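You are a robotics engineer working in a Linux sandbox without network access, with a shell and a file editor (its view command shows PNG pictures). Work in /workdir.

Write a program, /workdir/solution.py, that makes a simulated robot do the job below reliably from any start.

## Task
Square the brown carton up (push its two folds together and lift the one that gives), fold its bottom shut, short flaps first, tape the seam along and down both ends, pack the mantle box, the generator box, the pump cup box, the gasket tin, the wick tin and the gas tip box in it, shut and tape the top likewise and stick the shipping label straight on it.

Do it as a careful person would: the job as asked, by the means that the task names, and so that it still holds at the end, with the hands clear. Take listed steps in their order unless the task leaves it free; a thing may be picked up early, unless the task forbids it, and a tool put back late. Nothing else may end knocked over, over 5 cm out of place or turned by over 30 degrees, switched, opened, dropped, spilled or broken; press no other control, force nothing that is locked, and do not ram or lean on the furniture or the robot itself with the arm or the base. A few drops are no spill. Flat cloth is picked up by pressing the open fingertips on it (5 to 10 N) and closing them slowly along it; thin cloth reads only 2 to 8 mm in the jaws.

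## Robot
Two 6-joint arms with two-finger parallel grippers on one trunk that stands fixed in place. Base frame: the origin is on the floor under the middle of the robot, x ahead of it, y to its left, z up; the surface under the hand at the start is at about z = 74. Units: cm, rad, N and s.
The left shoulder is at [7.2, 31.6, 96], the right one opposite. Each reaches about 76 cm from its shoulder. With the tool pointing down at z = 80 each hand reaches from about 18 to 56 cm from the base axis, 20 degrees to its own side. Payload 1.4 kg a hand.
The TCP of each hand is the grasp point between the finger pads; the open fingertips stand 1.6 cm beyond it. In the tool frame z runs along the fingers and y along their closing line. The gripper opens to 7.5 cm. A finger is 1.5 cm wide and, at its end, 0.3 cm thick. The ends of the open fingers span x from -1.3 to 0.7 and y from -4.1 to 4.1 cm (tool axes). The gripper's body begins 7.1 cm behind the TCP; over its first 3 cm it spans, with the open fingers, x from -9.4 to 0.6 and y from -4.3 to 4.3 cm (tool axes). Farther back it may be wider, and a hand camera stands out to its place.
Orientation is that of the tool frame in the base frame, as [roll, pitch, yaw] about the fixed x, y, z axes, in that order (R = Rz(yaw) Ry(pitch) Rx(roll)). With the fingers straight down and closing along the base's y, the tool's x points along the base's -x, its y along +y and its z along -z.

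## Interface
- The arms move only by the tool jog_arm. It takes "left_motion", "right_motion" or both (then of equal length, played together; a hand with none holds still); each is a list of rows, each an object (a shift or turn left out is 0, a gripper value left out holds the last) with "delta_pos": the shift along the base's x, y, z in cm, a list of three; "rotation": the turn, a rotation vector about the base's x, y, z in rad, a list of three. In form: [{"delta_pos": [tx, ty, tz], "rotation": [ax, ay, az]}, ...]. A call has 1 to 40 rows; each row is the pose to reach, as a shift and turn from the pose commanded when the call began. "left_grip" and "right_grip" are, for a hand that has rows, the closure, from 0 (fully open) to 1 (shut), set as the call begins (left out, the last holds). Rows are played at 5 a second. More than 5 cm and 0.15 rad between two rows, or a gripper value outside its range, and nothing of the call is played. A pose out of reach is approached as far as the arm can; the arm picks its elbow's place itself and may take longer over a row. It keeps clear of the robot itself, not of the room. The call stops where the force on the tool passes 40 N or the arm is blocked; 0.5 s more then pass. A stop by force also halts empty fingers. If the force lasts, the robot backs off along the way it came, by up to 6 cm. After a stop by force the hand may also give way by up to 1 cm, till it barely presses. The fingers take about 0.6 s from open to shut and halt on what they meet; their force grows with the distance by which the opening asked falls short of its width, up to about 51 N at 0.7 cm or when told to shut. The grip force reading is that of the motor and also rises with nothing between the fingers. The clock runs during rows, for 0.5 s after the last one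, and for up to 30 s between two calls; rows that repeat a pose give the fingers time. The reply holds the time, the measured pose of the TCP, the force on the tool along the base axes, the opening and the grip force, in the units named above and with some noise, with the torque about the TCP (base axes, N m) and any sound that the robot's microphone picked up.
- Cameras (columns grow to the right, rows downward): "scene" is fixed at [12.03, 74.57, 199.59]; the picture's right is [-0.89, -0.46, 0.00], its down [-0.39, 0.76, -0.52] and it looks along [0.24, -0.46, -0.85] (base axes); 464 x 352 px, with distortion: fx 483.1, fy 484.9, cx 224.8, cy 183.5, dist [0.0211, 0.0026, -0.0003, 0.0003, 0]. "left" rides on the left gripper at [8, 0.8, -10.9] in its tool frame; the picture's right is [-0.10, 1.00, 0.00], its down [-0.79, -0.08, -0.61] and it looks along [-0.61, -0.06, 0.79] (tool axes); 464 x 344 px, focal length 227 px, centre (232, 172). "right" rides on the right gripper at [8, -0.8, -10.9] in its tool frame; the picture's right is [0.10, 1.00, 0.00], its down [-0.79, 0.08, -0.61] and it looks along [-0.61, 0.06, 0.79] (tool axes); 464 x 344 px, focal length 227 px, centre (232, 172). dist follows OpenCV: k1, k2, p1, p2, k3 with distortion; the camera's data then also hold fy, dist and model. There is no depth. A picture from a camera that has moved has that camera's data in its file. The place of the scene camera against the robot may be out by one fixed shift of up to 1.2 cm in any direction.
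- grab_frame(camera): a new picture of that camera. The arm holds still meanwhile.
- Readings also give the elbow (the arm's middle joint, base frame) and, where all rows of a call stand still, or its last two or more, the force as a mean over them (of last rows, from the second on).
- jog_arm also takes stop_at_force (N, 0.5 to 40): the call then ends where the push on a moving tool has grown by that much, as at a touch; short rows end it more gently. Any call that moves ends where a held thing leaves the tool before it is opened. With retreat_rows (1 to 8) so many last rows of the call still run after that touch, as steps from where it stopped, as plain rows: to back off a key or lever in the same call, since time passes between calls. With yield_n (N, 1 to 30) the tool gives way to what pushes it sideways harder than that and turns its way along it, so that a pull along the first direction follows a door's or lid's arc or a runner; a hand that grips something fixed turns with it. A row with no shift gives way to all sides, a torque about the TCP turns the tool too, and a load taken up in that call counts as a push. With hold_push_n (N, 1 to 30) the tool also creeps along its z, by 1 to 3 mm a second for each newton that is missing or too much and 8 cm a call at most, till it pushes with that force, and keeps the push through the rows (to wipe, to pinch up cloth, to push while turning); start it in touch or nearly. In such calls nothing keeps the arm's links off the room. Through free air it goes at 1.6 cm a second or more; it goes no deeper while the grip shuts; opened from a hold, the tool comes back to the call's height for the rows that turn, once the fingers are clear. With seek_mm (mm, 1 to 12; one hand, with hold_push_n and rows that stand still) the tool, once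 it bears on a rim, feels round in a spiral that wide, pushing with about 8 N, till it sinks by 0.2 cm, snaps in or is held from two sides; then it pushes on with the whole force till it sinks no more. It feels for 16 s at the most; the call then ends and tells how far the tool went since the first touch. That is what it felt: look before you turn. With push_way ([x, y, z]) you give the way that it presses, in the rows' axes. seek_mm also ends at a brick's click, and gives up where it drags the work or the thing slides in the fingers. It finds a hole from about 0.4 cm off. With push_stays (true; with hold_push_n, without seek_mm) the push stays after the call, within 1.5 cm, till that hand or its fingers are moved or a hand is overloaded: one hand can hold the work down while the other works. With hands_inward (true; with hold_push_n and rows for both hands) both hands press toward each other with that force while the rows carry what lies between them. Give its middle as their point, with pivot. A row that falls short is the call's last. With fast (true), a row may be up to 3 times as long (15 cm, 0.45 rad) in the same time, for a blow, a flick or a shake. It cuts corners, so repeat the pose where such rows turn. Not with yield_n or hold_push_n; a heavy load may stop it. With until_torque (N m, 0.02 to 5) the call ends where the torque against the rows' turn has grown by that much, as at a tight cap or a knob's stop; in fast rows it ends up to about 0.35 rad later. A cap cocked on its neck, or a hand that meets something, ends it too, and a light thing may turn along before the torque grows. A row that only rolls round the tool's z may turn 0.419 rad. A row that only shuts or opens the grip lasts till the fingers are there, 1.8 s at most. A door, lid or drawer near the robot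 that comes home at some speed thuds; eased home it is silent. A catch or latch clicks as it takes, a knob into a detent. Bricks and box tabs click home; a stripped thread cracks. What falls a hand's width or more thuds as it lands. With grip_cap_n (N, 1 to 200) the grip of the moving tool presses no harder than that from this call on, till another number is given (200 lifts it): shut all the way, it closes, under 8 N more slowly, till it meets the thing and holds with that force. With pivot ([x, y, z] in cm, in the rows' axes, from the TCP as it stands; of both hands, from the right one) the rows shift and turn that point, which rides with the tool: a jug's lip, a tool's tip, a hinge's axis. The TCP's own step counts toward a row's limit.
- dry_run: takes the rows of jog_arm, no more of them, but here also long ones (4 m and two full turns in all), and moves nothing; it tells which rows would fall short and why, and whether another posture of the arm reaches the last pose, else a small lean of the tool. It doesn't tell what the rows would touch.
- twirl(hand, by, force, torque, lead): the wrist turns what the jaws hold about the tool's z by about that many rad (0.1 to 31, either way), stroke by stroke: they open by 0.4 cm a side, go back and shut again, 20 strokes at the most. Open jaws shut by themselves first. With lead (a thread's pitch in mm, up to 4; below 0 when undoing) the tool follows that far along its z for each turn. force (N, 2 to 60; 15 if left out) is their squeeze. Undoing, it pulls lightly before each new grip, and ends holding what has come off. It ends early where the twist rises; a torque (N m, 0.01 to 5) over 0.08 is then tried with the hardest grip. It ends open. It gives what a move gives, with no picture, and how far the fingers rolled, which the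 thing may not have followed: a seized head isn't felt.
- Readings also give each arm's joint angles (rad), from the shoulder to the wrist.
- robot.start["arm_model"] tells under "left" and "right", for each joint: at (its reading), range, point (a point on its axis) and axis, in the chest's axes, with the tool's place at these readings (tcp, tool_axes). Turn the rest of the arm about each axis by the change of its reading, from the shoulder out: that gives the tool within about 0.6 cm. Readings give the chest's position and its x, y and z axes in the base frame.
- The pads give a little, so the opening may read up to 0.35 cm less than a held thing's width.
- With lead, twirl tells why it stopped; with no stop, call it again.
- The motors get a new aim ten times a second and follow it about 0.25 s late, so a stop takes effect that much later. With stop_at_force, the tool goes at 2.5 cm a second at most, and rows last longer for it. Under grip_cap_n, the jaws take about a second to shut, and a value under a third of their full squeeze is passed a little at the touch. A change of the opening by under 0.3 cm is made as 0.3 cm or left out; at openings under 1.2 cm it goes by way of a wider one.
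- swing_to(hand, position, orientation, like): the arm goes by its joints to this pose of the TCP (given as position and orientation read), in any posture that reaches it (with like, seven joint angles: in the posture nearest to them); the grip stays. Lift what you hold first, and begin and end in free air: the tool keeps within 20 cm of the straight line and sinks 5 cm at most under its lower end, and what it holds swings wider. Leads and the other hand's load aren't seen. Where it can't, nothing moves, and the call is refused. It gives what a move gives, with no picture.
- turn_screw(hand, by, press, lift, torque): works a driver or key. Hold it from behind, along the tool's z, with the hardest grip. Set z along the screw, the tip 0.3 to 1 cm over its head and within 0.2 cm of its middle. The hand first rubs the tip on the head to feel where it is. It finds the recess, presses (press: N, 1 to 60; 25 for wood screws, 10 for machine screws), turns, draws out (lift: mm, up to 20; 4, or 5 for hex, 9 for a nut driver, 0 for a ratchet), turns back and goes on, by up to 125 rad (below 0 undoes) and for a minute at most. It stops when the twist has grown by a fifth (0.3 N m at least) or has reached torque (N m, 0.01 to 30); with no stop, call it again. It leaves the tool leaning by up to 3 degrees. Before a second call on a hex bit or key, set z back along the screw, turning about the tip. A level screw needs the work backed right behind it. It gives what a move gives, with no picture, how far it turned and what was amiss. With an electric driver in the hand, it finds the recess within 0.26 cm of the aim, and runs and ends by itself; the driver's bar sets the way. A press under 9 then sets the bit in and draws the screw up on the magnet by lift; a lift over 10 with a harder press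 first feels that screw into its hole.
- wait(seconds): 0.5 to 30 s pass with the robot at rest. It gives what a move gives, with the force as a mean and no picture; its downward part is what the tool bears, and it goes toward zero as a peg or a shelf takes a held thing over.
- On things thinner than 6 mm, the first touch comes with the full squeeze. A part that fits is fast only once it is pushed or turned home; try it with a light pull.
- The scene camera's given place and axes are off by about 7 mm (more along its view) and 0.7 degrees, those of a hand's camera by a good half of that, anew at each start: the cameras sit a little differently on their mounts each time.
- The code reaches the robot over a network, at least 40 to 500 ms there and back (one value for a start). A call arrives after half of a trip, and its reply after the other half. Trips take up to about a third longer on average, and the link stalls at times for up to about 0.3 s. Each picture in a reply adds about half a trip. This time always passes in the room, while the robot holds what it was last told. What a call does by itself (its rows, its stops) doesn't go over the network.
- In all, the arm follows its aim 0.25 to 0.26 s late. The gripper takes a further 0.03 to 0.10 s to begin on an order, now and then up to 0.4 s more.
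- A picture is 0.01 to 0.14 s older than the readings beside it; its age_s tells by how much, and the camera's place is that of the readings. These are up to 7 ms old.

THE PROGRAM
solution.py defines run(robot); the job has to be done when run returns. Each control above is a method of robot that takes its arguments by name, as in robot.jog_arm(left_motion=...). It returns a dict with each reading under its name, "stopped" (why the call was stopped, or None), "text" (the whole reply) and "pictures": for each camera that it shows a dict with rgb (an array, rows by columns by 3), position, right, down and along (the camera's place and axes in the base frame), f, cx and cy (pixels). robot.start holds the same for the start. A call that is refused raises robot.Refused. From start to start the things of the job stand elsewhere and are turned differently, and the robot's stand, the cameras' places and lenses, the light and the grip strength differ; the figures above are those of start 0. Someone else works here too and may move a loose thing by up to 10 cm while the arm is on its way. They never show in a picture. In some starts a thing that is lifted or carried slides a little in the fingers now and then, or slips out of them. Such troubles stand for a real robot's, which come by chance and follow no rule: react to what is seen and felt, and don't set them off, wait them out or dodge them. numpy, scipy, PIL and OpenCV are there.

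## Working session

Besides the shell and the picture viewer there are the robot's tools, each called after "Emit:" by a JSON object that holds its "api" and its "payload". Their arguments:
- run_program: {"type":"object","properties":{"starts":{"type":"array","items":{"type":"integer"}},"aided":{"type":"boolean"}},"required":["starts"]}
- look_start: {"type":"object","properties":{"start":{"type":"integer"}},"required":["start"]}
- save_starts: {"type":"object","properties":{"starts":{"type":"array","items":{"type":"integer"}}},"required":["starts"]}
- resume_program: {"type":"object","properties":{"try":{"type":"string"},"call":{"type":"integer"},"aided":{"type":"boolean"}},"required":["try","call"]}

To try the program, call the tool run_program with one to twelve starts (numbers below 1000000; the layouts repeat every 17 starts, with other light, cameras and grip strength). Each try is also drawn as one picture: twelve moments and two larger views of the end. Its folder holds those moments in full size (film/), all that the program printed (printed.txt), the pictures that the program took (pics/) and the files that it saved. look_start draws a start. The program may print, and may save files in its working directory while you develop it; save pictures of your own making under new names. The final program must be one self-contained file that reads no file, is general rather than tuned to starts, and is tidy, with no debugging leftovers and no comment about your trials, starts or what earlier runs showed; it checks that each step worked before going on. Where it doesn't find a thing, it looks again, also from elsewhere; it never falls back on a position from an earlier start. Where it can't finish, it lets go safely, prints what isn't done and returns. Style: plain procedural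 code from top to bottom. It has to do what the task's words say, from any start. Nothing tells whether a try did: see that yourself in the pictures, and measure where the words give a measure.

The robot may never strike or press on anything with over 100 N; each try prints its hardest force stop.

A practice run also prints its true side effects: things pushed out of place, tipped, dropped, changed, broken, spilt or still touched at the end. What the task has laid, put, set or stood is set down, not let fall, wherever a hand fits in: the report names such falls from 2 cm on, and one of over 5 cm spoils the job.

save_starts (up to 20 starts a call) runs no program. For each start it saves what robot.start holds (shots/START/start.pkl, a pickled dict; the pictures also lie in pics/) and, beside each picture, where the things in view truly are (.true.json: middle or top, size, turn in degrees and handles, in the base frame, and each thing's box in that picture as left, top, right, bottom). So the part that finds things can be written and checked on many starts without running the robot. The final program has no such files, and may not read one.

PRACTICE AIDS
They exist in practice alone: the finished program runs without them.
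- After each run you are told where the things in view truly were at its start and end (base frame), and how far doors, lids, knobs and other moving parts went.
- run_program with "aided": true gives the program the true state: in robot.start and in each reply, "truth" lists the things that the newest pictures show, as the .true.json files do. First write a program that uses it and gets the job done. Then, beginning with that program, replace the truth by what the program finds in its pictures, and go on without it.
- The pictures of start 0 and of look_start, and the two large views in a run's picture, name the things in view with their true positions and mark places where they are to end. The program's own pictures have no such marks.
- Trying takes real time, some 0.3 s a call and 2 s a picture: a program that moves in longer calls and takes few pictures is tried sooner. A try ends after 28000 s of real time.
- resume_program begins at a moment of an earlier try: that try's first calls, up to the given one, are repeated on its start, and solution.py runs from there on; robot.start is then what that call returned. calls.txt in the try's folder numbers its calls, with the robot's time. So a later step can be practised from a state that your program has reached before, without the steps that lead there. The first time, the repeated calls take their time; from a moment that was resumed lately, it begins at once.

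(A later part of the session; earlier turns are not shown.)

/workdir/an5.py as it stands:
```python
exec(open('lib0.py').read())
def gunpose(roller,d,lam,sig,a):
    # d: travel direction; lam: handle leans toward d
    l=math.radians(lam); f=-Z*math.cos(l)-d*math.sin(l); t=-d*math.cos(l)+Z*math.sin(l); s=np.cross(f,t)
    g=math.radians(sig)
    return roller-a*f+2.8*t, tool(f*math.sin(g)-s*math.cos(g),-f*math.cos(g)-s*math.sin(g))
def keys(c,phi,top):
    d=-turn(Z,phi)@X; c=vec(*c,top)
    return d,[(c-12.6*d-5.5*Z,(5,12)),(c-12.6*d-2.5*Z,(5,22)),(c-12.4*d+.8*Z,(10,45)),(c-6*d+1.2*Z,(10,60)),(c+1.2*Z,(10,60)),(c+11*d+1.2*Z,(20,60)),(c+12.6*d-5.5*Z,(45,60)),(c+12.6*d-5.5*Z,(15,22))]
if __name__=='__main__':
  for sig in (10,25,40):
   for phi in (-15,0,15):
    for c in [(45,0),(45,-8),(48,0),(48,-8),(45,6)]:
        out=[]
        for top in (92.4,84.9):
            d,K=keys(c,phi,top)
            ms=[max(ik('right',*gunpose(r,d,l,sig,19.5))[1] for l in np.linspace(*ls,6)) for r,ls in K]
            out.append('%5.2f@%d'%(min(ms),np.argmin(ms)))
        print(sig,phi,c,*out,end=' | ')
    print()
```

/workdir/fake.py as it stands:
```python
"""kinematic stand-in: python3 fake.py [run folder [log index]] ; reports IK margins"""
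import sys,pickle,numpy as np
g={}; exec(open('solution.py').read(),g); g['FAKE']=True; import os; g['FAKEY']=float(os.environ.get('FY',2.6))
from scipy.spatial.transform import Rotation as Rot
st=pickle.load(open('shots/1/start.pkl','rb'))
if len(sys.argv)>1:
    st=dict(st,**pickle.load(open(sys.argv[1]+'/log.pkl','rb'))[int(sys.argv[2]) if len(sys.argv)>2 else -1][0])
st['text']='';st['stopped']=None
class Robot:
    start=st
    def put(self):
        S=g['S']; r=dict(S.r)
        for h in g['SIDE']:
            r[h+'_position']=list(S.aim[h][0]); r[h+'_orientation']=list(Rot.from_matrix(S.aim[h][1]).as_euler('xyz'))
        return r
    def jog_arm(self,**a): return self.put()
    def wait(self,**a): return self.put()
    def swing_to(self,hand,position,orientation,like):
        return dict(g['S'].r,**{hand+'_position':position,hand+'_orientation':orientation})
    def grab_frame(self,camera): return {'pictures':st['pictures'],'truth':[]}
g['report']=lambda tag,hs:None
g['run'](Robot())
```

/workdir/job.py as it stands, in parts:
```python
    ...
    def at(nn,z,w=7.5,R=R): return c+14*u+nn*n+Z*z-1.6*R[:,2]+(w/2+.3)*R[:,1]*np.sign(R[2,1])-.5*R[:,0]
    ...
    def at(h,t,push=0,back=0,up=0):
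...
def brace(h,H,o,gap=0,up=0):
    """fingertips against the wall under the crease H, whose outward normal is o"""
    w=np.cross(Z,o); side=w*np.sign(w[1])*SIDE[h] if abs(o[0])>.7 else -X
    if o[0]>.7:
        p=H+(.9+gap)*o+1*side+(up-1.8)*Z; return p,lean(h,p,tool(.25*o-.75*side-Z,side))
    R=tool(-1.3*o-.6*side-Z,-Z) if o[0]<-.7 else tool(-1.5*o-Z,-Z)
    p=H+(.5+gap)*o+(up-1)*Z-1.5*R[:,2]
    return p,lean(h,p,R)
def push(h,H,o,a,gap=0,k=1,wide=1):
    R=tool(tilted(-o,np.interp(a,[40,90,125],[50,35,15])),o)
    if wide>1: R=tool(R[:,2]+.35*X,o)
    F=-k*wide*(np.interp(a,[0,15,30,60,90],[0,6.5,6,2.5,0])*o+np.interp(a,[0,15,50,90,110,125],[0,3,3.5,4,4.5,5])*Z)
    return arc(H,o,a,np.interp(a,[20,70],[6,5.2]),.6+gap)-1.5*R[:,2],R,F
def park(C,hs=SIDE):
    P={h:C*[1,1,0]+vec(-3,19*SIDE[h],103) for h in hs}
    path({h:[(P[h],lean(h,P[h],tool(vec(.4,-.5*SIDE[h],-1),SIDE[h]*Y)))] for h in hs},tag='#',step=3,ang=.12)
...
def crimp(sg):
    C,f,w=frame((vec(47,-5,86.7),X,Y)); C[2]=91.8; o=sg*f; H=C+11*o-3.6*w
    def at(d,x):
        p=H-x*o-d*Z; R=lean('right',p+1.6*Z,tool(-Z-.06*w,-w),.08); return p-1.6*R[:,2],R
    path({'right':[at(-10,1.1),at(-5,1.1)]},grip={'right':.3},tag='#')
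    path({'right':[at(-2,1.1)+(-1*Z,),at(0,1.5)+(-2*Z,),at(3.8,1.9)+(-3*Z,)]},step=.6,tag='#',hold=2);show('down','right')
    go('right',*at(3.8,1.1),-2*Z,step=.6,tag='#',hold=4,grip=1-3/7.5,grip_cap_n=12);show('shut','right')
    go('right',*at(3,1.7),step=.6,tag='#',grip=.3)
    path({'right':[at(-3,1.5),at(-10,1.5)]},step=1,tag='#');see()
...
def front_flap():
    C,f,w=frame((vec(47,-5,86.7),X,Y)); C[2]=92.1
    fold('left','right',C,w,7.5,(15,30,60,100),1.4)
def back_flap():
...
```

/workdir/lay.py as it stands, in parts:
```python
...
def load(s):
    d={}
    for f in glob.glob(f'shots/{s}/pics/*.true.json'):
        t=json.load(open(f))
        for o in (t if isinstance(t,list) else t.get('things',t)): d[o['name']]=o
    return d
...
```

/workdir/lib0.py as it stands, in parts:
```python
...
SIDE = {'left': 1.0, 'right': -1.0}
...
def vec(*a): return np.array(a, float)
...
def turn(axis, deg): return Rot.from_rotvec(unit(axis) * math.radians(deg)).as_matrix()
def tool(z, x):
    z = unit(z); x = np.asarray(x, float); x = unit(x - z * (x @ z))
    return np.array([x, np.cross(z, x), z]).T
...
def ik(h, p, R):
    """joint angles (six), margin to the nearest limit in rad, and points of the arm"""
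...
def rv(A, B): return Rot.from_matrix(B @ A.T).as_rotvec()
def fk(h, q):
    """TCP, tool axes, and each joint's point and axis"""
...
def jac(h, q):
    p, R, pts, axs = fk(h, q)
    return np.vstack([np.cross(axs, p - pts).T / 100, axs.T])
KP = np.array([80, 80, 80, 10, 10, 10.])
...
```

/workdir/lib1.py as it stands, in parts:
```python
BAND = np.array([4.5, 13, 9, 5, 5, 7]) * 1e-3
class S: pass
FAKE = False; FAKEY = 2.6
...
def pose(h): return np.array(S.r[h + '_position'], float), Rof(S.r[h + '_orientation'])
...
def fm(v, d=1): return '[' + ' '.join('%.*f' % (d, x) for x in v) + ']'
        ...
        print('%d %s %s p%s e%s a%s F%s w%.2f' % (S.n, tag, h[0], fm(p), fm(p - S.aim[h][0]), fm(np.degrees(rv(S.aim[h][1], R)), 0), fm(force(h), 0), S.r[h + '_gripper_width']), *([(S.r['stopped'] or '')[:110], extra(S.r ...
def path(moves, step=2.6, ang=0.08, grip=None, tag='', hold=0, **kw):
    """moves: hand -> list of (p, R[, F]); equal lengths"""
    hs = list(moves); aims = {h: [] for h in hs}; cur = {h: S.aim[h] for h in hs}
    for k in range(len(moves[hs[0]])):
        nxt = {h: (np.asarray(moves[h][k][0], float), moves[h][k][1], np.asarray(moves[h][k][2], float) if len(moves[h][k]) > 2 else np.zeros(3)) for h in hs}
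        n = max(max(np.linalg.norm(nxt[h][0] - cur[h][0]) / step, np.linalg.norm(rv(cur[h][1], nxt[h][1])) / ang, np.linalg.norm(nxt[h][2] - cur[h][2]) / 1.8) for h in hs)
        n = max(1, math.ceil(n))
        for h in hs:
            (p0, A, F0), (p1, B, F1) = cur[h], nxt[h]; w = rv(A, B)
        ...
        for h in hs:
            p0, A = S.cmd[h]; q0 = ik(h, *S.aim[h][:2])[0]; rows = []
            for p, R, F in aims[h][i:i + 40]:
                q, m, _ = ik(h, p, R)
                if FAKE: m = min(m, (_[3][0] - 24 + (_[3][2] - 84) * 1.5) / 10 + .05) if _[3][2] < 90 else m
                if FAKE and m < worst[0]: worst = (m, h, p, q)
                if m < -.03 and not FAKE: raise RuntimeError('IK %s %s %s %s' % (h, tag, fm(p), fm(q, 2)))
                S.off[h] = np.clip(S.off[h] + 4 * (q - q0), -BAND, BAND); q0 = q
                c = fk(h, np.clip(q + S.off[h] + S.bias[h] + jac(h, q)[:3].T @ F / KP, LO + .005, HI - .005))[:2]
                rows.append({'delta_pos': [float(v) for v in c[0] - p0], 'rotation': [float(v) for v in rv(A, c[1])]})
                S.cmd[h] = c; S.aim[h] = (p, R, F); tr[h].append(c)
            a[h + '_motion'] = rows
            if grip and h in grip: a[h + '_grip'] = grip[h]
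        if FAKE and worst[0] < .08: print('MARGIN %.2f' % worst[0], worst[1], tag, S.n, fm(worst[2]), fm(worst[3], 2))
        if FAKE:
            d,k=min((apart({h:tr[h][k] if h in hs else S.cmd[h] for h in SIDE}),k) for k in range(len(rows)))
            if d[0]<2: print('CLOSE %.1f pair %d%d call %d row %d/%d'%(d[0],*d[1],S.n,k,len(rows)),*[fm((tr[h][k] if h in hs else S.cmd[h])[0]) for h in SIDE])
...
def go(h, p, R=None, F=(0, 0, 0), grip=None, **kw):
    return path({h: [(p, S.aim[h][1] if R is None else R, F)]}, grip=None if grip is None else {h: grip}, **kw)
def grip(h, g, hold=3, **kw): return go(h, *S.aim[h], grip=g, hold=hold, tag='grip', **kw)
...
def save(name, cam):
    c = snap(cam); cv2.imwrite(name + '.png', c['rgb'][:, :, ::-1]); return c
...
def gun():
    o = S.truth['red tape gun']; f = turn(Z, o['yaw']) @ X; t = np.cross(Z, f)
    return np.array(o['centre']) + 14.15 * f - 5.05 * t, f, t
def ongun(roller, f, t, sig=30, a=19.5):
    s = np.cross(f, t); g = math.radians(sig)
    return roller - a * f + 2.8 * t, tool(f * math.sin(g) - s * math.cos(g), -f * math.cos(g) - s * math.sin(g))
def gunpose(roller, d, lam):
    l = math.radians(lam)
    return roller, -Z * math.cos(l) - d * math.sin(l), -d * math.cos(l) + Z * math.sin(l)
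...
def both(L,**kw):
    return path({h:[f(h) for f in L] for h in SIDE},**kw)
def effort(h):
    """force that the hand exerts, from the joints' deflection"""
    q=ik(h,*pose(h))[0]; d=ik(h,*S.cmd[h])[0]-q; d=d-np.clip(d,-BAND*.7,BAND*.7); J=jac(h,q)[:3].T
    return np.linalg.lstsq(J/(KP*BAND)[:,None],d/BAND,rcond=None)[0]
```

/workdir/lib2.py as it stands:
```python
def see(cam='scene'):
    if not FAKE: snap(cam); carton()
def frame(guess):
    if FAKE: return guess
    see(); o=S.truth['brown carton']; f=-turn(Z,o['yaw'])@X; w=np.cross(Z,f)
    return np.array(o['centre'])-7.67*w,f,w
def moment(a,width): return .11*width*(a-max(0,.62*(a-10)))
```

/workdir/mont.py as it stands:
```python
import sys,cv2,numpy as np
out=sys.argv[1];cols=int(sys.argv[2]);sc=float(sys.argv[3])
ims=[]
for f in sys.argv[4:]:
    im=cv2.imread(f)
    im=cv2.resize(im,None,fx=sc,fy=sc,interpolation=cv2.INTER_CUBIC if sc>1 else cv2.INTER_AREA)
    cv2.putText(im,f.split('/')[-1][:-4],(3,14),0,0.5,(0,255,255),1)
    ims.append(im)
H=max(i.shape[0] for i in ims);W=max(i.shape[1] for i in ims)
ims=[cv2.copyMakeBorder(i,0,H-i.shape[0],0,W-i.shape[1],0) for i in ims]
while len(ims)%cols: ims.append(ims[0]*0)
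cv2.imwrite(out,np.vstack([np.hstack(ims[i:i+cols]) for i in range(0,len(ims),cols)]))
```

```bash
cd /workdir; python3 - <<'E'
s=open('lib1.py').read()
s=s.replace("c = fk(h, np.clip(q + S.off[h] + S.bias[h] + jac(h, q)[:3].T @ F / KP,","c = fk(h, np.clip(q + S.off[h] + S.bias[h] + jac(h, q).T @ wrench(h, R, F) / KP,")
s=s.replace("def path(moves",'''def wrench(h, R, F):
    W, com, tip = S.W.get('load_' + h, (0, np.zeros(3), np.zeros(3)))
    return np.r_[F + W * Z, (np.cross(R @ com, W * Z) + np.cross(R @ tip, F)) / 100]
def path(moves''')
s=s.replace("d=ik(h,*S.cmd[h])[0]-q; d=d-np.clip(d,-BAND*.7,BAND*.7); J=jac(h,q)[:3].T","R=pose(h)[1]; d=ik(h,*S.cmd[h])[0]-q; w0=wrench(h,R,0*X); d-=jac(h,q).T@w0/KP; d=d-np.clip(d,-BAND*.7,BAND*.7); J=jac(h,q).T@np.array([wrench(h,R,e)-w0 for e in np.eye(3)]).T")
open('lib1.py','w').write(s)
s=open('job.py').read()
s=s.replace("np.interp(a,[20,70],[6,5.2])","np.interp(a,[20,70],[6 if wide==1 else 4.7,5.2])")
s=s.replace("(15,30,60,100),1.4)","(15,30,60,102),1.5)")
s=s.replace("grip=1-3/7.5,","grip=1-(2.5 if sg<0 else 3.1)/7.5,").replace("at(3.8,1.9)","at(4,1.9)").replace("at(3.8,1.1)","at(4,1.0)")
s=s[:s.index('STAGES=')]+'''GUESS=(vec(47.5,-7,86.7),turn(Z,12)@X,turn(Z,12)@Y)
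SIG=30
def gunat(roller,d,lam,F=0*X): return ongun(*gunpose(roller,d,lam),SIG)+(F,)
def roller():
    p,R=pose('right'); return p+R@S.W['load_right'][2]
def take_gun():
    if FAKE: r,f,t=vec(67.6,-29.2,78.1),X,Y
    else: see(); r,f,t=gun()
    S.W['gun']=r,f,t; p,R=ongun(r,f,t,SIG)
    path({'right':[(p-12*R[:,2]+6*Z,R),(p-5*R[:,2],R)]},tag='#',grip={'right':.2},grip_cap_n=200)
    go('right',p,R,step=.6,hold=2,tag='#'); grip('right',1,hold=5)
    S.W['load_right']=(5,R.T@(r-14*f+4*t-p),R.T@(r-p))
    go('right',p+10*Z,R,step=.8,hold=2);see()
def hold(C,f,w,x,up=0,V=0):
    R=tool(-Z+.45*f,-f); return C+x*f+up*Z-1.6*R[:,2],R,-V*Z
def press_flaps():
    C,f,w=frame(GUESS); C[2]=92.4
    path({'left':[hold(C,f,w,-7,10),hold(C,f,w,-7,5.5)]},grip={'left':.1},tag='#')
    path({'left':[hold(C,f,w,-7,3.5,3),hold(C,f,w,-7,0,7),hold(C,f,w,-7,0,15)]},step=.5);see()
def gun_up():
    C,f,w=frame(GUESS); C[2]=92.4; S.W['box']=C,f,w; d=-f
    p,R=S.aim['right'][:2]; p1,R1,_=gunat(C+15*f-5*Z,d,10)
    Rm=Rot.from_rotvec(rv(R,R1)*.5).as_matrix()@R
    path({'right':[(p+vec(3,0,10),R),(vec(56,-20,107),Rm),gunat(C+15*f-8*w-4*Z,d,10),(p1,R1)]},step=2,hold=2);see()
    print(fm(roller()-C))
def tape():
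    C,f,w=S.W['box']; d=-f
    def st(tag,*L,**k):
        path({'right':[gunat(C+x*f+z*Z,d,l,H*f-V*Z) for x,z,l,H,V in L]},step=.5,ang=.05,tag='#',hold=2)
        if not FAKE: print(tag,fm(np.array([f,w,Z])@(roller()-C)),fm(effort('right'),0),S.r['right_gripper_width'],end='');see()
    st('wall',(12.55,-5.2,8,0,0),(12.55,-5.2,8,-3,0))
    st('up',(12.55,-2.5,8,-3,-2))
    st('rim',(12.55,0,12,-3,-2))
    st('over',(12.2,.85,20,-3,2),(11.3,1.2,25,-2,5),(8,1.2,25,-2,6))
    st('top',(4,1.2,20,-2,6)); save('t1','right')
    R=tool(-Z-.9*w+.2*f,w)
    def side(up,V=0): return C+3*f+6*w+up*Z-1.5*R[:,2],R,-V*Z
    path({'left':[hold(C,f,w,-7,0),hold(C,f,w,-7,3),(side(5)[0]-8*f+6*w,R),(side(4)[0]+4*w,R),side(2)]},step=1.5,tag='#',grip={'left':.1});see()
    path({'left':[side(0),side(0,12)]},step=.5,tag='#');see()
    st('top',(-3,1.2,30,-2,6))
    st('top',(-11.3,1.2,45,-2,6))
    st('over',(-12.2,.85,50,1,4),(-12.55,0,55,3,2))
    st('down',(-12.55,-5.4,55,3,2))
    st('cut',(-12.55,-5.4,35,3,2))
    st('cut',(-13,-5.4,18,3,2))
    st('off',(-16,-5.4,18,0,0)); save('t2','right');save('t3','left')
STAGES=[hook,square,stand,true_up,far_flap,near_flap,crimps,front_flap,back_flap,take_gun,press_flaps,gun_up,tape]
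'''
open('job.py','w').write(s)
E
python3 mk.py runs/067_start1 near_flap
```

```text
-- crimps 60
-- front_flap 71
CLOSE 0.2 pair 44 call 73 row 5/8 [44.0 -0.6 96.5] [46.2 -11.3 93.5]
CLOSE -0.5 pair 44 call 74 row 2/5 [44.0 -1.5 95.8] [46.2 -11.5 93.4]
CLOSE -0.4 pair 44 call 75 row 0/8 [44.0 -1.5 95.4] [46.3 -11.7 93.2]
-- back_flap 79
CLOSE 0.2 pair 44 call 81 row 5/8 [46.4 1.1 93.2] [44.0 -9.5 96.2]
CLOSE -0.6 pair 44 call 82 row 2/5 [46.4 1.3 93.0] [43.7 -8.7 95.3]
CLOSE -0.3 pair 44 call 83 row 0/8 [46.5 1.6 92.9] [43.7 -8.7 94.9]
-- take_gun 87
-- press_flaps 91
MARGIN -0.50 left # 91 [40.0 -8.6 103.9] [0.90 0.97 0.24 1.73 1.95 1.07]
MARGIN -0.23 left  92 [40.0 -8.6 98.9] [0.90 1.04 0.24 1.66 1.95 1.07]
CLOSE 1.1 pair 53 call 92 row 10/16 [40.1 -9.4 90.8] [50.8 -26.3 91.5]
-- gun_up 93
MARGIN -1.22 right  93 [62.0 -13.2 107.9] [0.02 1.16 0.24 1.90 0.63 1.08]
-- tape 94
MARGIN -0.89 right # 94 [61.1 -4.1 107.0] [0.16 1.18 0.24 1.63 0.52 1.48]
MARGIN -0.90 right # 95 [59.8 -4.4 109.6] [0.16 1.14 0.24 1.71 0.52 1.48]
MARGIN -0.88 right # 96 [59.6 -4.4 110.0] [0.16 1.13 0.24 1.70 0.52 1.48]
MARGIN -0.75 right # 97 [58.1 -4.8 112.1] [0.16 1.08 0.24 1.68 0.51 1.47]
CLOSE 0.5 pair 50 call 97 row 19/22 [39.4 -9.0 87.7] [48.9 -6.7 111.9]
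CLOSE 0.9 pair 50 call 98 row 0/7 [39.4 -9.0 87.7] [48.4 -6.8 111.9]
MARGIN -0.14 left # 100 [40.0 -8.6 96.9] [0.90 1.08 0.24 1.63 1.95 1.07]
CLOSE -0.8 pair 50 call 100 row 8/40 [40.6 -9.6 93.6] [46.6 -7.3 112.2]
CLOSE 1.5 pair 54 call 101 row 0/1 [48.9 0.1 95.2] [46.6 -7.3 112.2]
CLOSE -0.8 pair 54 call 102 row 4/11 [48.0 0.8 91.5] [46.6 -7.3 112.2]
resume call 60
```

```bash
cd /workdir; python3 an5.py; python3 - <<'E'
exec(open('lib0.py').read())
import json
for n in range(17):
    d=json.load(open(f'shots/{n}/pics/000_scene.true.json'))
    print(n,[(o['name'].split()[-1],o['centre'][:2],o['yaw']) for o in d if o['name'] in('brown carton','red tape gun','shipping label')])
E
```

```text
10 -15 (45, 0) -0.61@7 -0.61@7 | 10 -15 (45, -8) -0.54@7 -0.54@7 | 10 -15 (48, 0) -0.59@7 -0.59@7 | 10 -15 (48, -8) -0.52@7 -0.52@7 | 10 -15 (45, 6) -0.65@0 -0.65@0 | 
10 0 (45, 0) -0.46@7 -0.46@7 | 10 0 (45, -8) -0.18@7 -0.18@7 | 10 0 (48, 0) -0.43@7 -0.43@7 | 10 0 (48, -8) -0.14@7 -0.14@7 | 10 0 (45, 6) -0.53@7 -0.53@7 | 
10 15 (45, 0) -0.31@0 -0.14@0 | 10 15 (45, -8) -0.67@0 -0.51@0 | 10 15 (48, 0) -0.65@0 -0.48@0 | 10 15 (48, -8) -0.98@0 -0.83@0 | 10 15 (45, 6) -0.23@0 -0.23@7 | 
25 -15 (45, 0) -0.54@7 -0.54@7 | 25 -15 (45, -8) -0.41@7 -0.41@7 | 25 -15 (48, 0) -0.50@7 -0.50@7 | 25 -15 (48, -8) -0.37@7 -0.37@7 | 25 -15 (45, 6) -0.60@7 -0.60@7 | 
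25 0 (45, 0) -0.26@7 -0.26@7 | 25 0 (45, -8)  0.07@7 -0.08@6 | 25 0 (48, 0) -0.21@7 -0.21@7 | 25 0 (48, -8) -0.05@0  0.02@6 | 25 0 (45, 6) -0.37@7 -0.37@7 | 
25 15 (45, 0) -0.44@0 -0.21@0 | 25 15 (45, -8) -0.49@0 -0.26@0 | 25 15 (48, 0) -0.73@0 -0.51@0 | 25 15 (48, -8) -0.78@0 -0.56@0 | 25 15 (45, 6) -0.49@0 -0.27@0 | 
40 -15 (45, 0) -0.54@7 -0.54@7 | 40 -15 (45, -8) -0.38@7 -0.38@7 | 40 -15 (48, 0) -0.49@7 -0.49@7 | 40 -15 (48, -8) -0.33@7 -0.33@7 | 40 -15 (45, 6) -0.61@7 -0.61@7 | 
40 0 (45, 0) -0.19@7 -0.19@7 | 40 0 (45, -8)  0.06@6  0.00@6 | 40 0 (48, 0) -0.24@0 -0.14@7 | 40 0 (48, -8) -0.20@0  0.06@6 | 40 0 (45, 6) -0.32@7 -0.32@7 | 
40 15 (45, 0) -0.53@0 -0.25@0 | 40 15 (45, -8) -0.48@0 -0.18@0 | 40 15 (48, 0) -0.81@0 -0.53@0 | 40 15 (48, -8) -0.75@0 -0.47@0 | 40 15 (45, 6) -0.65@0 -0.38@0 | Traceback (most recent call last):
  File "<stdin>", line 5, in <module>
TypeError: string indices must be integers, not 'str'
```

View /workdir/v/lay.png

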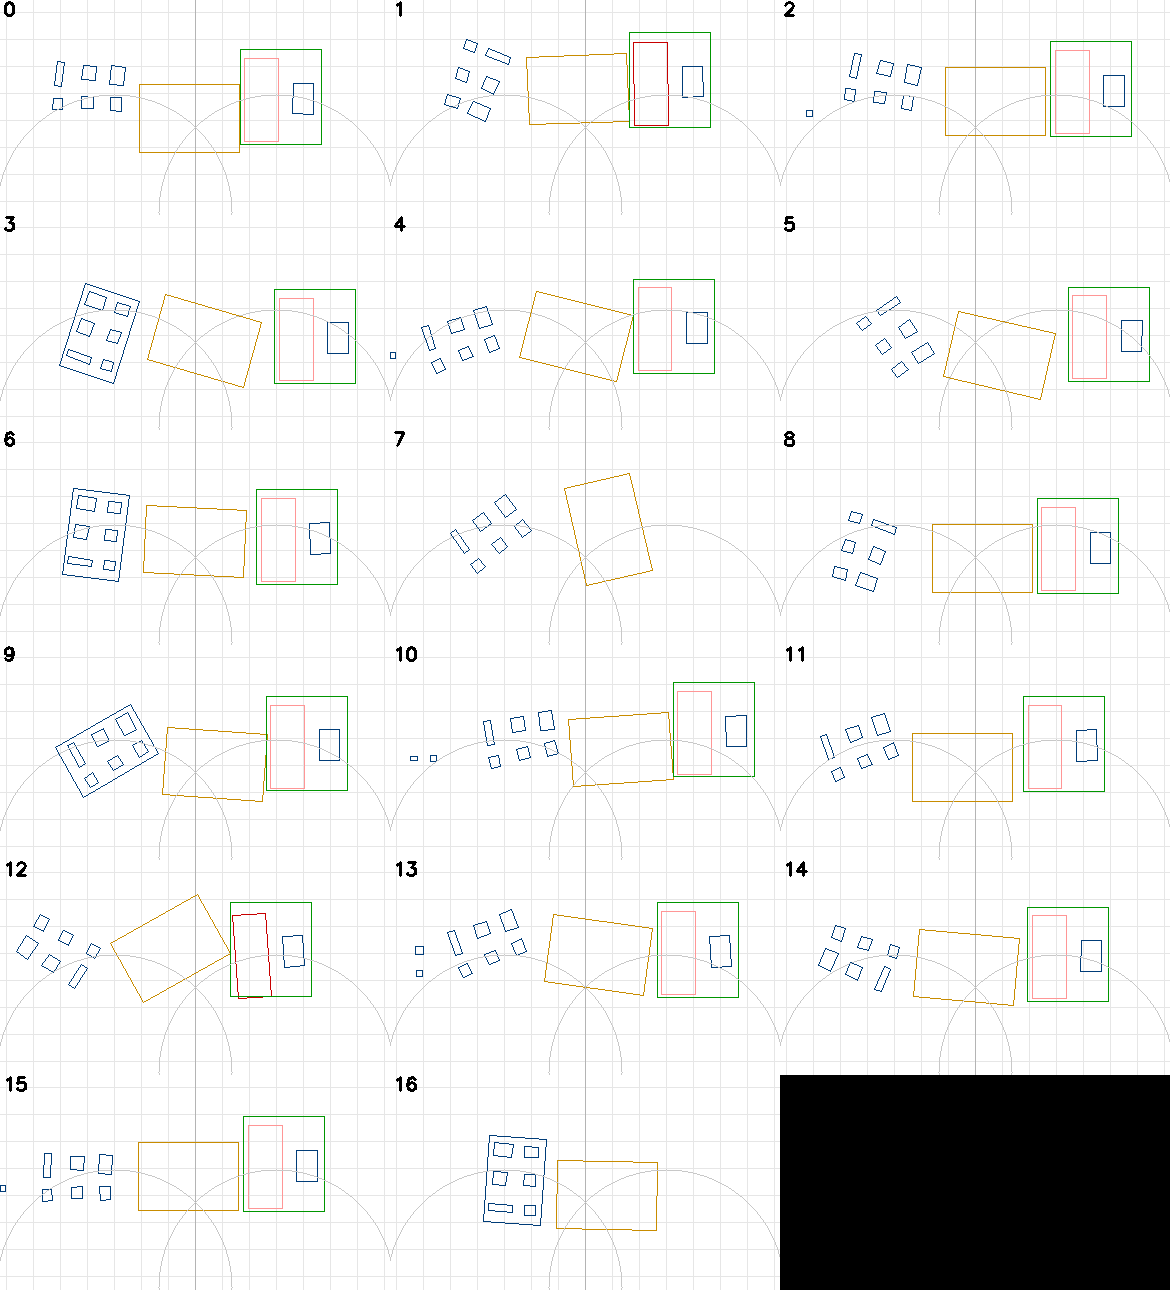

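```bash
cd /workdir; cat > an10.py <<'E'
exec(open('lib0.py').read())
import itertools
def gp(roller,d,lam,sig,a,flip):
    l=math.radians(lam); f=-Z*math.cos(l)-d*math.sin(l); t=-d*math.cos(l)+Z*math.sin(l); s=np.cross(f,t)
    g=math.radians(sig)
    return roller-a*f+2.8*t, tool(f*math.sin(g)-s*math.cos(g),flip*(-f*math.cos(g)-s*math.sin(g)))
def mg(p,R):
    q,m,J=ik('right',p,R); w=J[3]
    return min(m,(w[0]-24+(w[2]-84)*1.5)/10)
def keys(c,d,top):
    c=vec(*c,top)
    return [(c-12.6*d-5.5*Z,(3,10)),(c-12.6*d-2.5*Z,(5,18)),(c-12.4*d+.8*Z,(10,40)),(c+1.2*Z,(20,60)),(c+11*d+1.2*Z,(30,70)),(c+12.6*d-5.5*Z,(45,65)),(c+12.6*d-5.5*Z,(15,22))]
res=[]
for az in range(0,360,15):
  d=turn(Z,az)@X; best=[]
  for sig,flip,cx,cy in itertools.product((-20,0,20,40,60),(1,-1),(42,46,50),(-12,-6,0,6)):
    m=9
    for top in (92.4,84.9):
        for k,(r,ls) in enumerate(keys((cx,cy),d,top)):
            v=max(mg(*gp(r,d,l,sig,19.5,flip)) for l in np.linspace(*ls,3))
            if v<m: m,w=v,(top,k)
            if m<-.3: break
        if m<-.3: break
    best.append((round(m,2),sig,flip,cx,cy,w[1]))
  best.sort(reverse=True)
  if best[0][0]>-.2: print(az,*[' '.join(str(v) for v in b)+' |' for b in best[:7]])
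E
time python3 an10.py
```

```text
60 -0.13 0 -1 42 -12 5 | -0.3 20 1 42 -6 3 | -0.33 40 -1 50 6 1 | -0.33 -20 -1 50 -12 0 | -0.34 20 1 42 6 2 | -0.35 60 1 50 6 1 | -0.35 60 -1 50 6 0 |
75 0.21 0 -1 46 -12 5 | 0.2 0 -1 42 -12 0 | -0.01 0 -1 50 -12 5 | -0.11 0 -1 42 -6 5 | -0.29 0 -1 46 -6 5 | -0.31 60 1 42 6 2 | -0.31 60 -1 46 6 1 |
90 0.45 0 -1 50 -12 0 | 0.34 0 -1 46 -6 5 | 0.33 0 -1 46 -12 0 | 0.29 0 -1 42 -6 0 | 0.19 0 -1 42 -12 0 | 0.17 0 -1 50 -6 5 | -0.02 20 -1 42 -12 5 |
105 0.49 20 -1 50 -12 5 | 0.48 0 -1 50 -6 0 | 0.47 0 -1 50 -12 0 | 0.47 0 -1 46 0 0 | 0.45 0 -1 46 -6 0 | 0.45 0 -1 46 -12 0 | 0.44 0 -1 42 0 0 |
120 0.67 20 -1 50 -12 5 | 0.63 20 -1 50 -6 5 | 0.59 20 -1 46 -12 5 | 0.59 0 -1 50 6 0 | 0.55 20 -1 46 -6 5 | 0.55 0 -1 50 0 0 | 0.53 0 -1 46 6 0 |
135 0.84 20 -1 50 -6 5 | 0.8 20 -1 50 0 5 | 0.74 20 -1 46 -6 5 | 0.72 20 -1 46 0 5 | 0.68 20 -1 46 6 4 | 0.67 20 -1 50 -12 5 | 0.64 20 -1 42 -6 5 |
150 0.83 20 -1 42 6 5 | 0.8 20 -1 46 6 0 | 0.74 20 -1 46 0 5 | 0.71 20 -1 42 0 6 | 0.67 40 -1 42 -6 5 | 0.64 40 -1 42 -12 5 | 0.62 20 -1 50 0 0 |
165 0.59 20 -1 42 6 5 | 0.38 20 -1 46 0 5 | 0.36 20 -1 46 6 0 | 0.36 20 -1 42 0 5 | 0.32 40 -1 42 -6 0 | 0.32 40 -1 42 -12 5 | 0.21 40 -1 42 0 0 |
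180 0.18 20 -1 42 6 0 | 0.09 20 -1 42 0 5 | 0.08 0 -1 46 6 5 | 0.06 0 -1 50 0 5 | 0.06 0 -1 42 6 5 | 0.03 0 -1 50 6 0 | 0.03 0 -1 46 0 5 |
195 0.03 0 -1 42 6 5 | -0.0 0 -1 46 0 0 | -0.08 0 -1 46 6 0 | -0.09 0 -1 42 0 5 | -0.21 20 1 42 0 0 | -0.23 20 1 42 6 0 | -0.26 0 -1 50 0 0 |
real	0m2.414s
user	0m2.462s
sys	0m0.035s
```

```bash
cd /workdir
sed -i '/^res=\[\]/,$d' an10.py; cat >> an10.py <<'E'
for a in (18.5,21):
 for az in (175,180,185,190,195):
  d=turn(Z,az)@X; best=[]
  for sig,cx,cy in itertools.product((20,30,40,50,60),(40,42,44,46,48),(-12,-9,-6,-3,0)):
    ms=[]
    for top in (92.4,84.9):
        ms.append([max(mg(*gp(r,d,l,sig,a,1)) for l in np.linspace(*ls,3)) for r,ls in keys((cx,cy),d,top)])
    ms=np.array(ms); best.append((round(ms.min(),2),sig,cx,cy,ms.min(0).argmin()))
  best.sort(reverse=True)
  print(a,az,*[' '.join(str(v) for v in b)+' |' for b in best[:7]])
d=-X
for top in (92.4,84.9):
  for r,ls in keys((44,-9),d,top):
    print(r,*['%d:%.2f%s'%(l,mg(*gp(r,d,l,35,18.5,1)),ik('right',*gp(r,d,l,35,18.5,1))[0][2:]) for l in ls])
E
time python3 an10.py
```

```text
18.5 175 -0.02 30 48 -9 6 | -0.02 20 48 -12 5 | -0.03 40 46 -12 5 | -0.03 30 48 -12 0 | -0.04 40 46 -9 5 | -0.05 40 44 -12 5 | -0.05 40 42 -12 5 |
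18.5 180 0.04 50 42 -12 5 | -0.0 20 46 -12 0 | -0.02 40 44 -12 5 | -0.02 30 46 -6 5 | -0.03 40 44 -6 5 | -0.03 40 44 -9 5 | -0.03 40 42 -12 5 |
18.5 185 0.08 20 42 -12 0 | 0.06 20 40 -12 5 | 0.04 30 42 -12 5 | 0.03 50 40 -9 5 | 0.03 40 40 -12 5 | 0.01 30 40 -12 5 | 0.01 20 44 -9 5 |
18.5 190 0.1 20 40 -9 5 | 0.04 30 40 -9 5 | 0.03 40 40 -9 0 | 0.01 20 42 -6 5 | -0.01 40 40 0 5 | -0.02 40 40 -6 5 | -0.02 20 42 -3 5 |
18.5 195 -0.0 20 40 0 5 | -0.01 20 40 -3 0 | -0.07 30 40 -3 0 | -0.08 30 40 0 0 | -0.12 40 40 -6 0 | -0.12 30 40 -6 0 | -0.13 40 40 -3 0 |
21 175 -0.04 40 46 -12 0 | -0.04 30 48 -9 0 | -0.05 40 44 -12 5 | -0.05 30 46 -9 6 | -0.05 20 48 -12 5 | -0.06 30 46 -12 5 | -0.08 30 44 -9 5 |
21 180 0.02 40 42 -12 5 | -0.02 30 44 -12 5 | -0.03 40 44 -9 0 | -0.03 30 42 -12 5 | -0.04 30 46 -6 0 | -0.05 40 42 -9 5 | -0.06 30 44 -6 5 |
21 185 0.1 20 40 -12 5 | 0.08 30 40 -12 5 | 0.04 40 40 -12 0 | -0.01 40 40 -9 5 | -0.02 30 42 -9 5 | -0.03 40 42 -6 0 | -0.03 30 40 -9 5 |
21 190 -0.0 20 40 -9 0 | -0.02 30 40 -6 5 | -0.03 40 40 -3 0 | -0.04 30 40 -9 0 | -0.04 20 42 0 6 | -0.04 20 42 -6 0 | -0.05 30 40 0 5 |
21 195 -0.04 20 40 0 0 | -0.07 20 40 -3 0 | -0.13 30 40 -3 0 | -0.15 30 40 0 0 | -0.16 30 40 -6 0 | -0.18 20 40 -6 0 | -0.19 40 40 -6 0 |
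[56.6 -9.  86.9] 3:-0.24[0.24 1.58 0.62 1.73] 10:0.12[0.67 1.26 0.63 1.73]
[56.6 -9.  89.9] 5:-0.27[0.24 1.6  0.63 1.73] 18:0.32[1.03 1.02 0.65 1.74]
[56.4 -9.  93.2] 10:-0.17[0.24 1.59 0.63 1.74] 40:0.33[1.76 0.38 0.7  1.73]
[44.  -9.  93.6] 20:0.26[1.68 0.86 0.67 1.8 ] 60:0.32[ 2.67 -0.14  0.84  1.74]
[33.  -9.  93.6] 30:0.15[2.26 0.67 0.78 1.91] 70:0.05[2.98 0.27 1.36 1.82]
[31.4 -9.  86.9] 45:0.11[2.83 0.27 0.97 1.95] 65:-0.16[3.15 0.37 1.4  1.89]
[31.4 -9.  86.9] 15:0.16[2.27 0.67 0.7  1.9 ] 22:0.14[2.41 0.55 0.74 1.92]
[56.6 -9.  79.4] 3:0.03[0.46 1.34 0.62 1.73] 10:0.33[1.04 0.93 0.63 1.73]
[56.6 -9.  82.4] 5:0.04[0.49 1.35 0.63 1.73] 18:0.32[1.32 0.73 0.65 1.74]
[56.4 -9.  85.7] 10:0.19[0.79 1.19 0.63 1.74] 40:0.33[1.97 0.09 0.7  1.73]
[44.  -9.  86.1] 20:0.26[1.96 0.57 0.67 1.8 ] 60:0.16[ 2.89 -0.61  0.84  1.74]
[33.  -9.  86.1] 30:0.15[2.55 0.37 0.78 1.91] 70:-0.35[3.26 0.4  1.36 1.82]
[31.4 -9.  79.4] 45:-0.06[ 3.12 -0.18  0.97  1.95] 65:-1.80[3.27 1.89 1.4  1.89]
[31.4 -9.  79.4] 15:0.16[2.51 0.32 0.7  1.9 ] 22:0.14[2.66 0.19 0.74 1.92]
real	0m4.022s
user	0m4.107s
sys	0m0.052s
```

```bash
cd /workdir; python3 - <<'E'
s=open('job.py').read()
s=s.replace("GUESS=(vec(47.5,-7,86.7),turn(Z,12)@X,turn(Z,12)@Y)\nSIG=30","""GUESS=(vec(44,-7,86.7),X,Y)
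SIG=35
def slide():
    C,f,w=frame((vec(47.5,-7,86.7),turn(Z,12)@X,turn(Z,12)@Y)); C[2]=91; C2=vec(44,-7,91)
    def at(C,w,gap=0,up=0,F=0): return lambda h:brace(h,C+7.6*SIDE[h]*w,SIDE[h]*w,gap,up)+(-F*SIDE[h]*w,)
    both([at(C,w,4,9),at(C,w,2.5)],tag='#',grip={'left':0,'right':0},step=2)
    both([at(C,w),at(C,w,F=3),at(C2,Y,F=3)],step=.6,ang=.04,tag='#',hold=2)
    both([at(C2,Y),at(C2,Y,2),at(C2,Y,5,9)],step=1,tag='#');park(C2);see()""")
s=s.replace("ongun(*gunpose(roller,d,lam),SIG)","ongun(*gunpose(roller,d,lam),SIG,18.7)").replace("ongun(r,f,t,SIG)","ongun(r,f,t,SIG,18.7)")
s=s.replace("R=tool(-Z+.45*f,-f); return C+x*f+up*Z-1.6*R[:,2],R,-V*Z","R=tool(-Z+(.7+.06*up)*f,-f); return C+x*f+up*Z-1.6*R[:,2],R,-V*Z")
s=s.replace("(12.55,-5.2,8,0,0),(12.55,-5.2,8,-3,0)","(12.55,-5.2,11,0,0),(12.55,-5.2,11,-3,0)").replace("(12.55,-2.5,8,-3,-2)","(12.55,-2.5,15,-3,-2)").replace("(12.55,0,12,-3,-2)","(12.55,0,22,-3,-2)").replace("(12.2,.85,20,-3,2)","(12.2,.85,25,-3,2)")
s=s.replace("(-11.3,1.2,45,","(-11.3,1.2,38,").replace("(-12.2,.85,50,1,4),(-12.55,0,55,3,2)","(-12.2,.85,40,1,4),(-12.55,0,40,3,2)").replace("(-12.55,-5.4,55,3,2)","(-12.55,-5.4,40,3,2)").replace("(-12.55,-5.4,35,3,2)","(-12.55,-5.4,28,3,2)")
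s=s.replace("gunat(C+15*f-5*Z,d,10)","gunat(C+14*f-5*Z,d,15)").replace("gunat(C+15*f-8*w-4*Z,d,10)","gunat(C+14.5*f-9*w-4*Z,d,20)").replace("vec(56,-20,107)","vec(50,-20,107)")
s=s.replace("back_flap,take_gun","back_flap,slide,take_gun")
open('job.py','w').write(s)
E
python3 mk.py runs/067_start1 near_flap | sed -n '/slide/,$p'
```

```text
-- slide 87
MARGIN 0.03 right # 87 [50.3 -20.1 99.8] [-0.10 0.24 1.96 0.31 0.34 -2.03]
-- take_gun 91
-- press_flaps 95
-- gun_up 97
MARGIN -0.24 right  97 [50.4 -19.7 107.0] [0.00 0.90 0.24 1.77 1.12 0.80]
-- tape 98
CLOSE 1.9 pair 50 call 102 row 3/7 [33.0 -4.2 87.4] [43.2 -6.8 111.2]
CLOSE -0.7 pair 50 call 104 row 3/40 [34.5 -5.6 89.9] [42.7 -6.8 111.3]
CLOSE -1.1 pair 54 call 105 row 5/11 [45.6 0.8 90.7] [42.7 -6.8 111.3]
MARGIN 0.04 right # 107 [23.4 -7.0 110.1] [0.46 -0.74 2.42 0.48 0.96 2.02]
MARGIN 0.02 right # 108 [21.6 -7.0 108.5] [0.53 -0.84 2.52 0.43 1.02 2.04]
MARGIN 0.02 right # 109 [21.6 -7.0 108.0] [0.53 -0.85 2.54 0.42 1.02 2.04]
MARGIN 0.02 right # 110 [22.5 -7.0 103.6] [0.49 -0.79 2.69 0.26 0.97 2.04]
MARGIN 0.02 right # 111 [25.6 -7.0 105.0] [0.38 -0.56 2.49 0.40 0.84 2.04]
MARGIN -0.03 right # 112 [24.9 -7.0 105.7] [0.38 -0.54 2.42 0.55 0.80 2.09]
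resume call 60
```

```bash
cd /workdir; cat >> lib2.py <<'E'
def jointwise(h,*L,n=8):
    """waypoints through the poses L, evenly spaced in the joints"""
    qs=[ik(h,*w[:2])[0] for w in (S.aim[h],)+L]
    return [fk(h,a+(b-a)*k/n)[:2] for a,b in zip(qs,qs[1:]) for k in range(1,n+1)]
E
python3 - <<'E'
s=open('job.py').read()
s=s.replace("path({'right':[(p+vec(3,0,10),R),(vec(50,-20,107),Rm),gunat(C+14.5*f-9*w-4*Z,d,20),(p1,R1)]},step=2,hold=2);see()",
"""L=jointwise('right',(p+vec(-2,0,12),turn(Y,-15)@R),gunat(C+14.5*f-12*w-1*Z,d,35),gunat(C+14.5*f-6*w-4*Z,d,20),(p1,R1),n=5)
    if FAKE: print('CLOSE',*[fm(p+R@S.W['load_right'][2],0) for p,R in L])
    path({'right':L},step=2,hold=2);see()""")
s=s.replace("R=tool(-Z-.9*w+.2*f,w)","R=tool(-Z-1.1*w+.3*f,-f)").replace("st('top',(4,1.2,20,-2,6))","st('top',(6,1.2,20,-2,6))").replace("C+3*f+6*w","C+4*f+6*w")
s=s.replace("C2=vec(44,-7,91)","C2=vec(44,-7.5,91); w2=turn(Z,2)@Y").replace("at(C2,Y","at(C2,w2").replace("GUESS=(vec(44,-7,86.7),X,Y)","GUESS=(vec(44,-7.5,86.7),turn(Z,2)@X,turn(Z,2)@Y)")
open('job.py','w').write(s)
E
python3 mk.py runs/067_start1 near_flap gun_up | sed -n '/slide/,$p';python3 mk.py runs/067_start1 near_flap | sed -n '/tape/,$p'
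```

```text
-- slide 87
MARGIN 0.03 right # 87 [50.3 -20.1 99.8] [-0.10 0.24 1.96 0.31 0.34 -2.03]
-- take_gun 91
-- press_flaps 95
-- gun_up 97
CLOSE [67 -29 92] [67 -29 95] [67 -29 98] [66 -29 102] [65 -29 105] [66 -28 101] [66 -27 97] [64 -25 94] [62 -22 92] [59 -19 91] [59 -18 91] [59 -17 90] [59 -15 90] [59 -14 89] [59 -13 88] [59 -12 88] [59 -11 88] [58 -9 88] [58 -8 88] [58 -7 87]
resume call 60
-- tape 99
CLOSE 1.7 pair 50 call 105 row 2/33 [34.2 -6.1 89.2] [45.4 -7.1 110.9]
resume call 60
```

Emit:
{"api": "resume_program", "payload": {"try": "runs/067_start1", "call": 60, "aided": true}}

```text
start 1: the program crashed; ended at 251 s after 57 calls; force stops 0; side effects: or gun is still touched; picture: runs/069_start1/film.png
truly, at the start (base frame, cm): brown carton middle [51.4, 10.1, 74.2], turned -88.0 degrees; mantle box middle [43.4, 39.2, 76.7], turned 67.0 degrees; brown carton inside top [46.9, 9.9, 81.8], turned -88.0 degrees; generator box middle [63.7, 32.1, 76.4], turned 68.0 degrees; pump cup box middle [47.1, 49.1, 76.6], turned 72.0 degrees; gasket tin middle [53.0, 35.1, 76.4], turned 67.0 degrees; wick tin middle [56.9, 45.4, 76.8], turned 72.0 degrees; gas tip box middle [67.6, 42.4, 76.5], turned 72.0 degrees; shipping label middle [54.4, -39.9, 82.7], turned -89.0 degrees; brown carton back bottom flap middle [43.0, -5.2, 75.1], turned to 0.0 degrees (shut 90.0, open 0.0); brown carton front bottom flap middle [42.5, 9.8, 74.2], turned to 0.0 degrees (shut 90.0, open 0.0); brown carton left bottom flap middle [42.8, 13.3, 74.8], turned to 0.0 degrees (shut 90.0, open 0.0); brown carton back wall middle [51.9, -4.9, 75.1], turned to 178.0 degrees (shut 90.0, open 0.0); brown carton left wall middle [51.3, 13.6, 74.8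], turned to 2.0 degrees (shut 90.0, open 0.0); brown carton back top flap middle [60.7, -4.7, 75.1], turned to 0.0 degrees (shut 90.0, open 0.0); red tape gun middle [53.5, -24.4, 78.1], turned 1.0 degrees
truly, at the end (base frame, cm): brown carton middle [48.8, 0.1, 86.6], turned -178.0 degrees; mantle box middle [43.4, 39.2, 76.7], turned 67.0 degrees; generator box middle [63.7, 32.1, 76.4], turned 68.0 degrees; pump cup box middle [47.1, 49.1, 76.6], turned 72.0 degrees; gasket tin middle [53.0, 35.1, 76.4], turned 67.0 degrees; wick tin middle [56.9, 45.4, 76.8], turned 72.0 degrees; gas tip box middle [67.6, 42.4, 76.5], turned 72.0 degrees; shipping label middle [54.4, -39.9, 82.7], turned -89.0 degrees; red tape gun middle [53.6, -24.9, 78.2], turned 1.0 degrees; packing tool board middle [54.8, -31.4, 74.6], turned -89.0 degrees; brown carton back top flap middle [48.6, -15.2, 77.8], turned to 1.9 degrees (shut 90.0, open 0.0); brown carton back wall middle [48.6, -15.3, 86.6], turned to 92.6 degrees (shut 90.0, open 0.0); brown carton front bottom flap middle [48.8, 0.1, 95.5], turned to 0.7 degrees (shut 90.0, open 0.0); label feeder middle [57.0, -39.9, 78.9], turned -89.0 degrees; brown carton back bottom flap middle [48.6, -15.2, 95.5], turned to 0.9 degrees (shut 90.0, open 0.0); brown carton right bottom flap middle [40.5, -7.9, 93.7], turned to 51.3 degrees (shut 90.0, open 0.0)
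truly, parts that move: brown carton back bottom flap turns from 90 (shut) to 0 (open) degrees: 0 at the start, -6.3 to 7.7 on the way, 0.9 at the end; brown carton front bottom flap turns from 90 (shut) to 0 (open) degrees: 0 at the start, -0.1 to 7.5 on the way, 0.7 at the end; brown carton left bottom flap turns from 90 (shut) to 0 (open) degrees: 0 at the start, 0 to 155.9 on the way, 87.4 at the end; brown carton back wall turns from 90 (shut) to 0 (open) degrees: 178 at the start, 87.4 to 178 on the way, 92.6 at the end; brown carton left wall turns from 90 (shut) to 0 (open) degrees: 2 at the start, 2 to 92.5 on the way, 88 at the end; brown carton back top flap turns from 90 (shut) to 0 (open) degrees: 0 at the start, 0 to 1.9 on the way, 1.9 at the end; brown carton right bottom flap turns from 90 (shut) to 0 (open) degrees: 44.4 at the start, 44.4 to 90.6 on the way, 51.3 at the end; brown carton right wall turns from 90 (shut) to 0 (open) degrees: 87.2 at the start, 87.2 to 92.6 on the way, 87.4 at the end
.1] y1 t0
15 [1 -8 -3] [-0.2 -0.1 -1.3]   T 84 fbf=7 bbf=-4 rbf=51 lbf=88 lw=87 rw=87 | carton [45.8 0.9 88.9] y-170 t99 | gun [53.5 -24.4 78.1] y1 t0
30 [1 -8 -3] [-0.2 1.0 -2.1]   T 86 fbf=7 lbf=88 rbf=51 lw=87 rw=87 | carton [45.9 0.5 89.1] y-170 t100
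60 [1 -7 -3] [-0.4 3.1 -2.9]   T 88 fbf=3 lbf=88 rbf=51 lw=87 rw=87 | carton [46.1 -0.4 88.4] y-170 t98
102 [4 -3 -7] [-0.4 3.1 1.0]   T 90 fbf=8 lbf=88 rbf=51 rw=87 | carton [46.9 -2.0 88.7] y-170 t100 | gun [53.5 -24.4 78.1] y1 t0
-- back_flap 92
   T 93 bbf=-4 rbf=51 lbf=88 rw=87 lw=87 | carton [45.2 1.0 86.6] y-167 t90 | gun [53.5 -24.4 78.1] y1 t0
15 [-1 10 -4] [-0.8 -0.6 -1.5]   T 97 bbf=7 rbf=52 lbf=88 rw=92 lw=92 | carton [45.3 0.8 86.6] y-168 t88
30 [-1 11 -4] [-0.4 -1.5 -1.9]   T 99 bbf=7 rbf=52 lbf=88 rw=92 lw=92 | carton [45.2 1.1 86.6] y-168 t87
60 [2 10 -11] [0.0 -3.0 -1.3]   T 101 bbf=8 rbf=52 lbf=88 rw=92 lw=92 | carton [45.1 1.8 86.6] y-168 t86
102 [4 7 -13] [0.6 -5.3 1.8]   T 103 bbf=8 lbf=88 rbf=52 ftf=19 rw=93 lw=92 | carton [45.2 3.3 86.2] y-167 t88
   T 106 rbf=51 lbf=87 rw=88 lw=88 ftf=6 | carton [45.4 2.7 86.6] y-168 t90
-- slide 106
   T 107 rbf=51 lbf=87 rw=88 lw=88 ftf=6 | carton [45.4 2.7 86.6] y-168 t90
   T 112 rbf=51 rw=87 lbf=87 ftf=6 | carton [48.8 0.1 86.6] y-178 t90 | gun [53.5 -24.4 78.1] y1 t0
-- take_gun 112
   T 113 rbf=51 rw=87 lbf=87 ftf=6 | carton [48.8 0.1 86.6] y-178 t90 | gun [53.5 -24.4 78.1] y1 t0
116 grip r p[48.9 -26.8 77.9] e[-0.1 -0.0 -0.2] a[0 0 0] F[-4 -1 0] w2.18  
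Traceback (most recent call last):
  File "solution.py", line 431, in run
    print('--',f.__name__,S.n); f()
                                ~^^
  File "solution.py", line 382, in take_gun
    go('right',p+10*Z,R,step=.8,hold=2);see()
    ~~^^^^^^^^^^^^^^^^^^^^^^^^^^^^^^^^^
  File "solution.py", line 150, in go
    return path({h: [(p, S.aim[h][1] if R is None else R, F)]}, grip=None if grip is None else {h: grip}, **kw)
  File "solution.py", line 143, in path
    S.r = S.robot.jog_arm(**a); S.n += 1
          ~~~~~~~~~~~~~~~^^^^^
Refused: row 1 steps farther than a row can; nothing moved
```

```bash
cd /workdir; head -12 runs/069_start1/printed.txt | cut -c1-170; diff <(grep -A9 "^def crimp(" runs/068_start1/solution.py) <(grep -A9 "^def crimp(" runs/069_start1/solution.py); python3 mont.py v/m.png 4 .8 runs/069_start1/film/0[0-3]*
```

```text
-- crimps 60
   T 61 bbf=-6 rbf=44 lbf=68 rw=87 lw=87 | carton [44.7 0.8 86.6] y-170 t90 | gun [53.5 -24.4 78.1] y1 t0
down [4 -2 -18] [-0.1 -0.1 3.4]   T 64 rbf=90 rw=87 bbf=-6 lbf=68 | carton [44.7 0.6 86.6] y-170 t90
shut [3 -0 -13] [0.0 -0.1 3.5]   T 66 rbf=91 rw=88 bbf=-6 lbf=68 | carton [44.9 0.4 86.6] y-171 t90
   T 69 rbf=52 bbf=-6 rw=87 lbf=67 lw=87 | carton [45.1 0.6 86.6] y-170 t90
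   T 70 rbf=52 bbf=-6 rw=87 lbf=67 lw=87 | carton [45.1 0.6 86.6] y-170 t90
down [-0 0 -3] [0.0 0.0 -0.0]   T 73 lbf=138 lw=87 bbf=-6 rbf=52 | carton [45.1 0.7 86.6] y-170 t90
74 # r p[56.4 -8.8 89.6] e[-0.0 0.1 0.3] a[-0 -0 0] F[1 1 0] w3.04 stopped in row 6 (right hand): the held thing left the tool; the commanded pose is now the measured one
shut [0 0 0] [0.0 0.0 0.0]   T 75 lbf=156 lw=88 bbf=-6 | carton [44.5 0.5 86.6] y-170 t90 | gun [53.5 -24.4 78.1] y1 t0
   T 78 lbf=88 bbf=-6 lw=88 rbf=51 rw=88 | carton [45.5 0.6 86.6] y-169 t90
-- front_flap 79
   T 80 bbf=-6 rbf=51 rw=88 lbf=88 | carton [45.5 0.6 86.6] y-169 t90 | gun [53.5 -24.4 78.1] y1 t0
6,7c6,7
<     path({'right':[at(-2,1.1)+(-1*Z,),at(0,1.5)+(-2*Z,),at(3.8,1.9)+(-3*Z,)]},step=.6,tag='#',hold=2);show('down','right')
<     go('right',*at(3.8,1.1),-2*Z,step=.6,tag='#',hold=4,grip=1-3/7.5,grip_cap_n=12);show('shut','right')
---
>     path({'right':[at(-2,1.1)+(-1*Z,),at(0,1.5)+(-2*Z,),at(4,1.9)+(-3*Z,)]},step=.6,tag='#',hold=2);show('down','right')
>     go('right',*at(4,1.0),-2*Z,step=.6,tag='#',hold=4,grip=1-(2.5 if sg<0 else 3.1)/7.5,grip_cap_n=12);show('shut','right')
```

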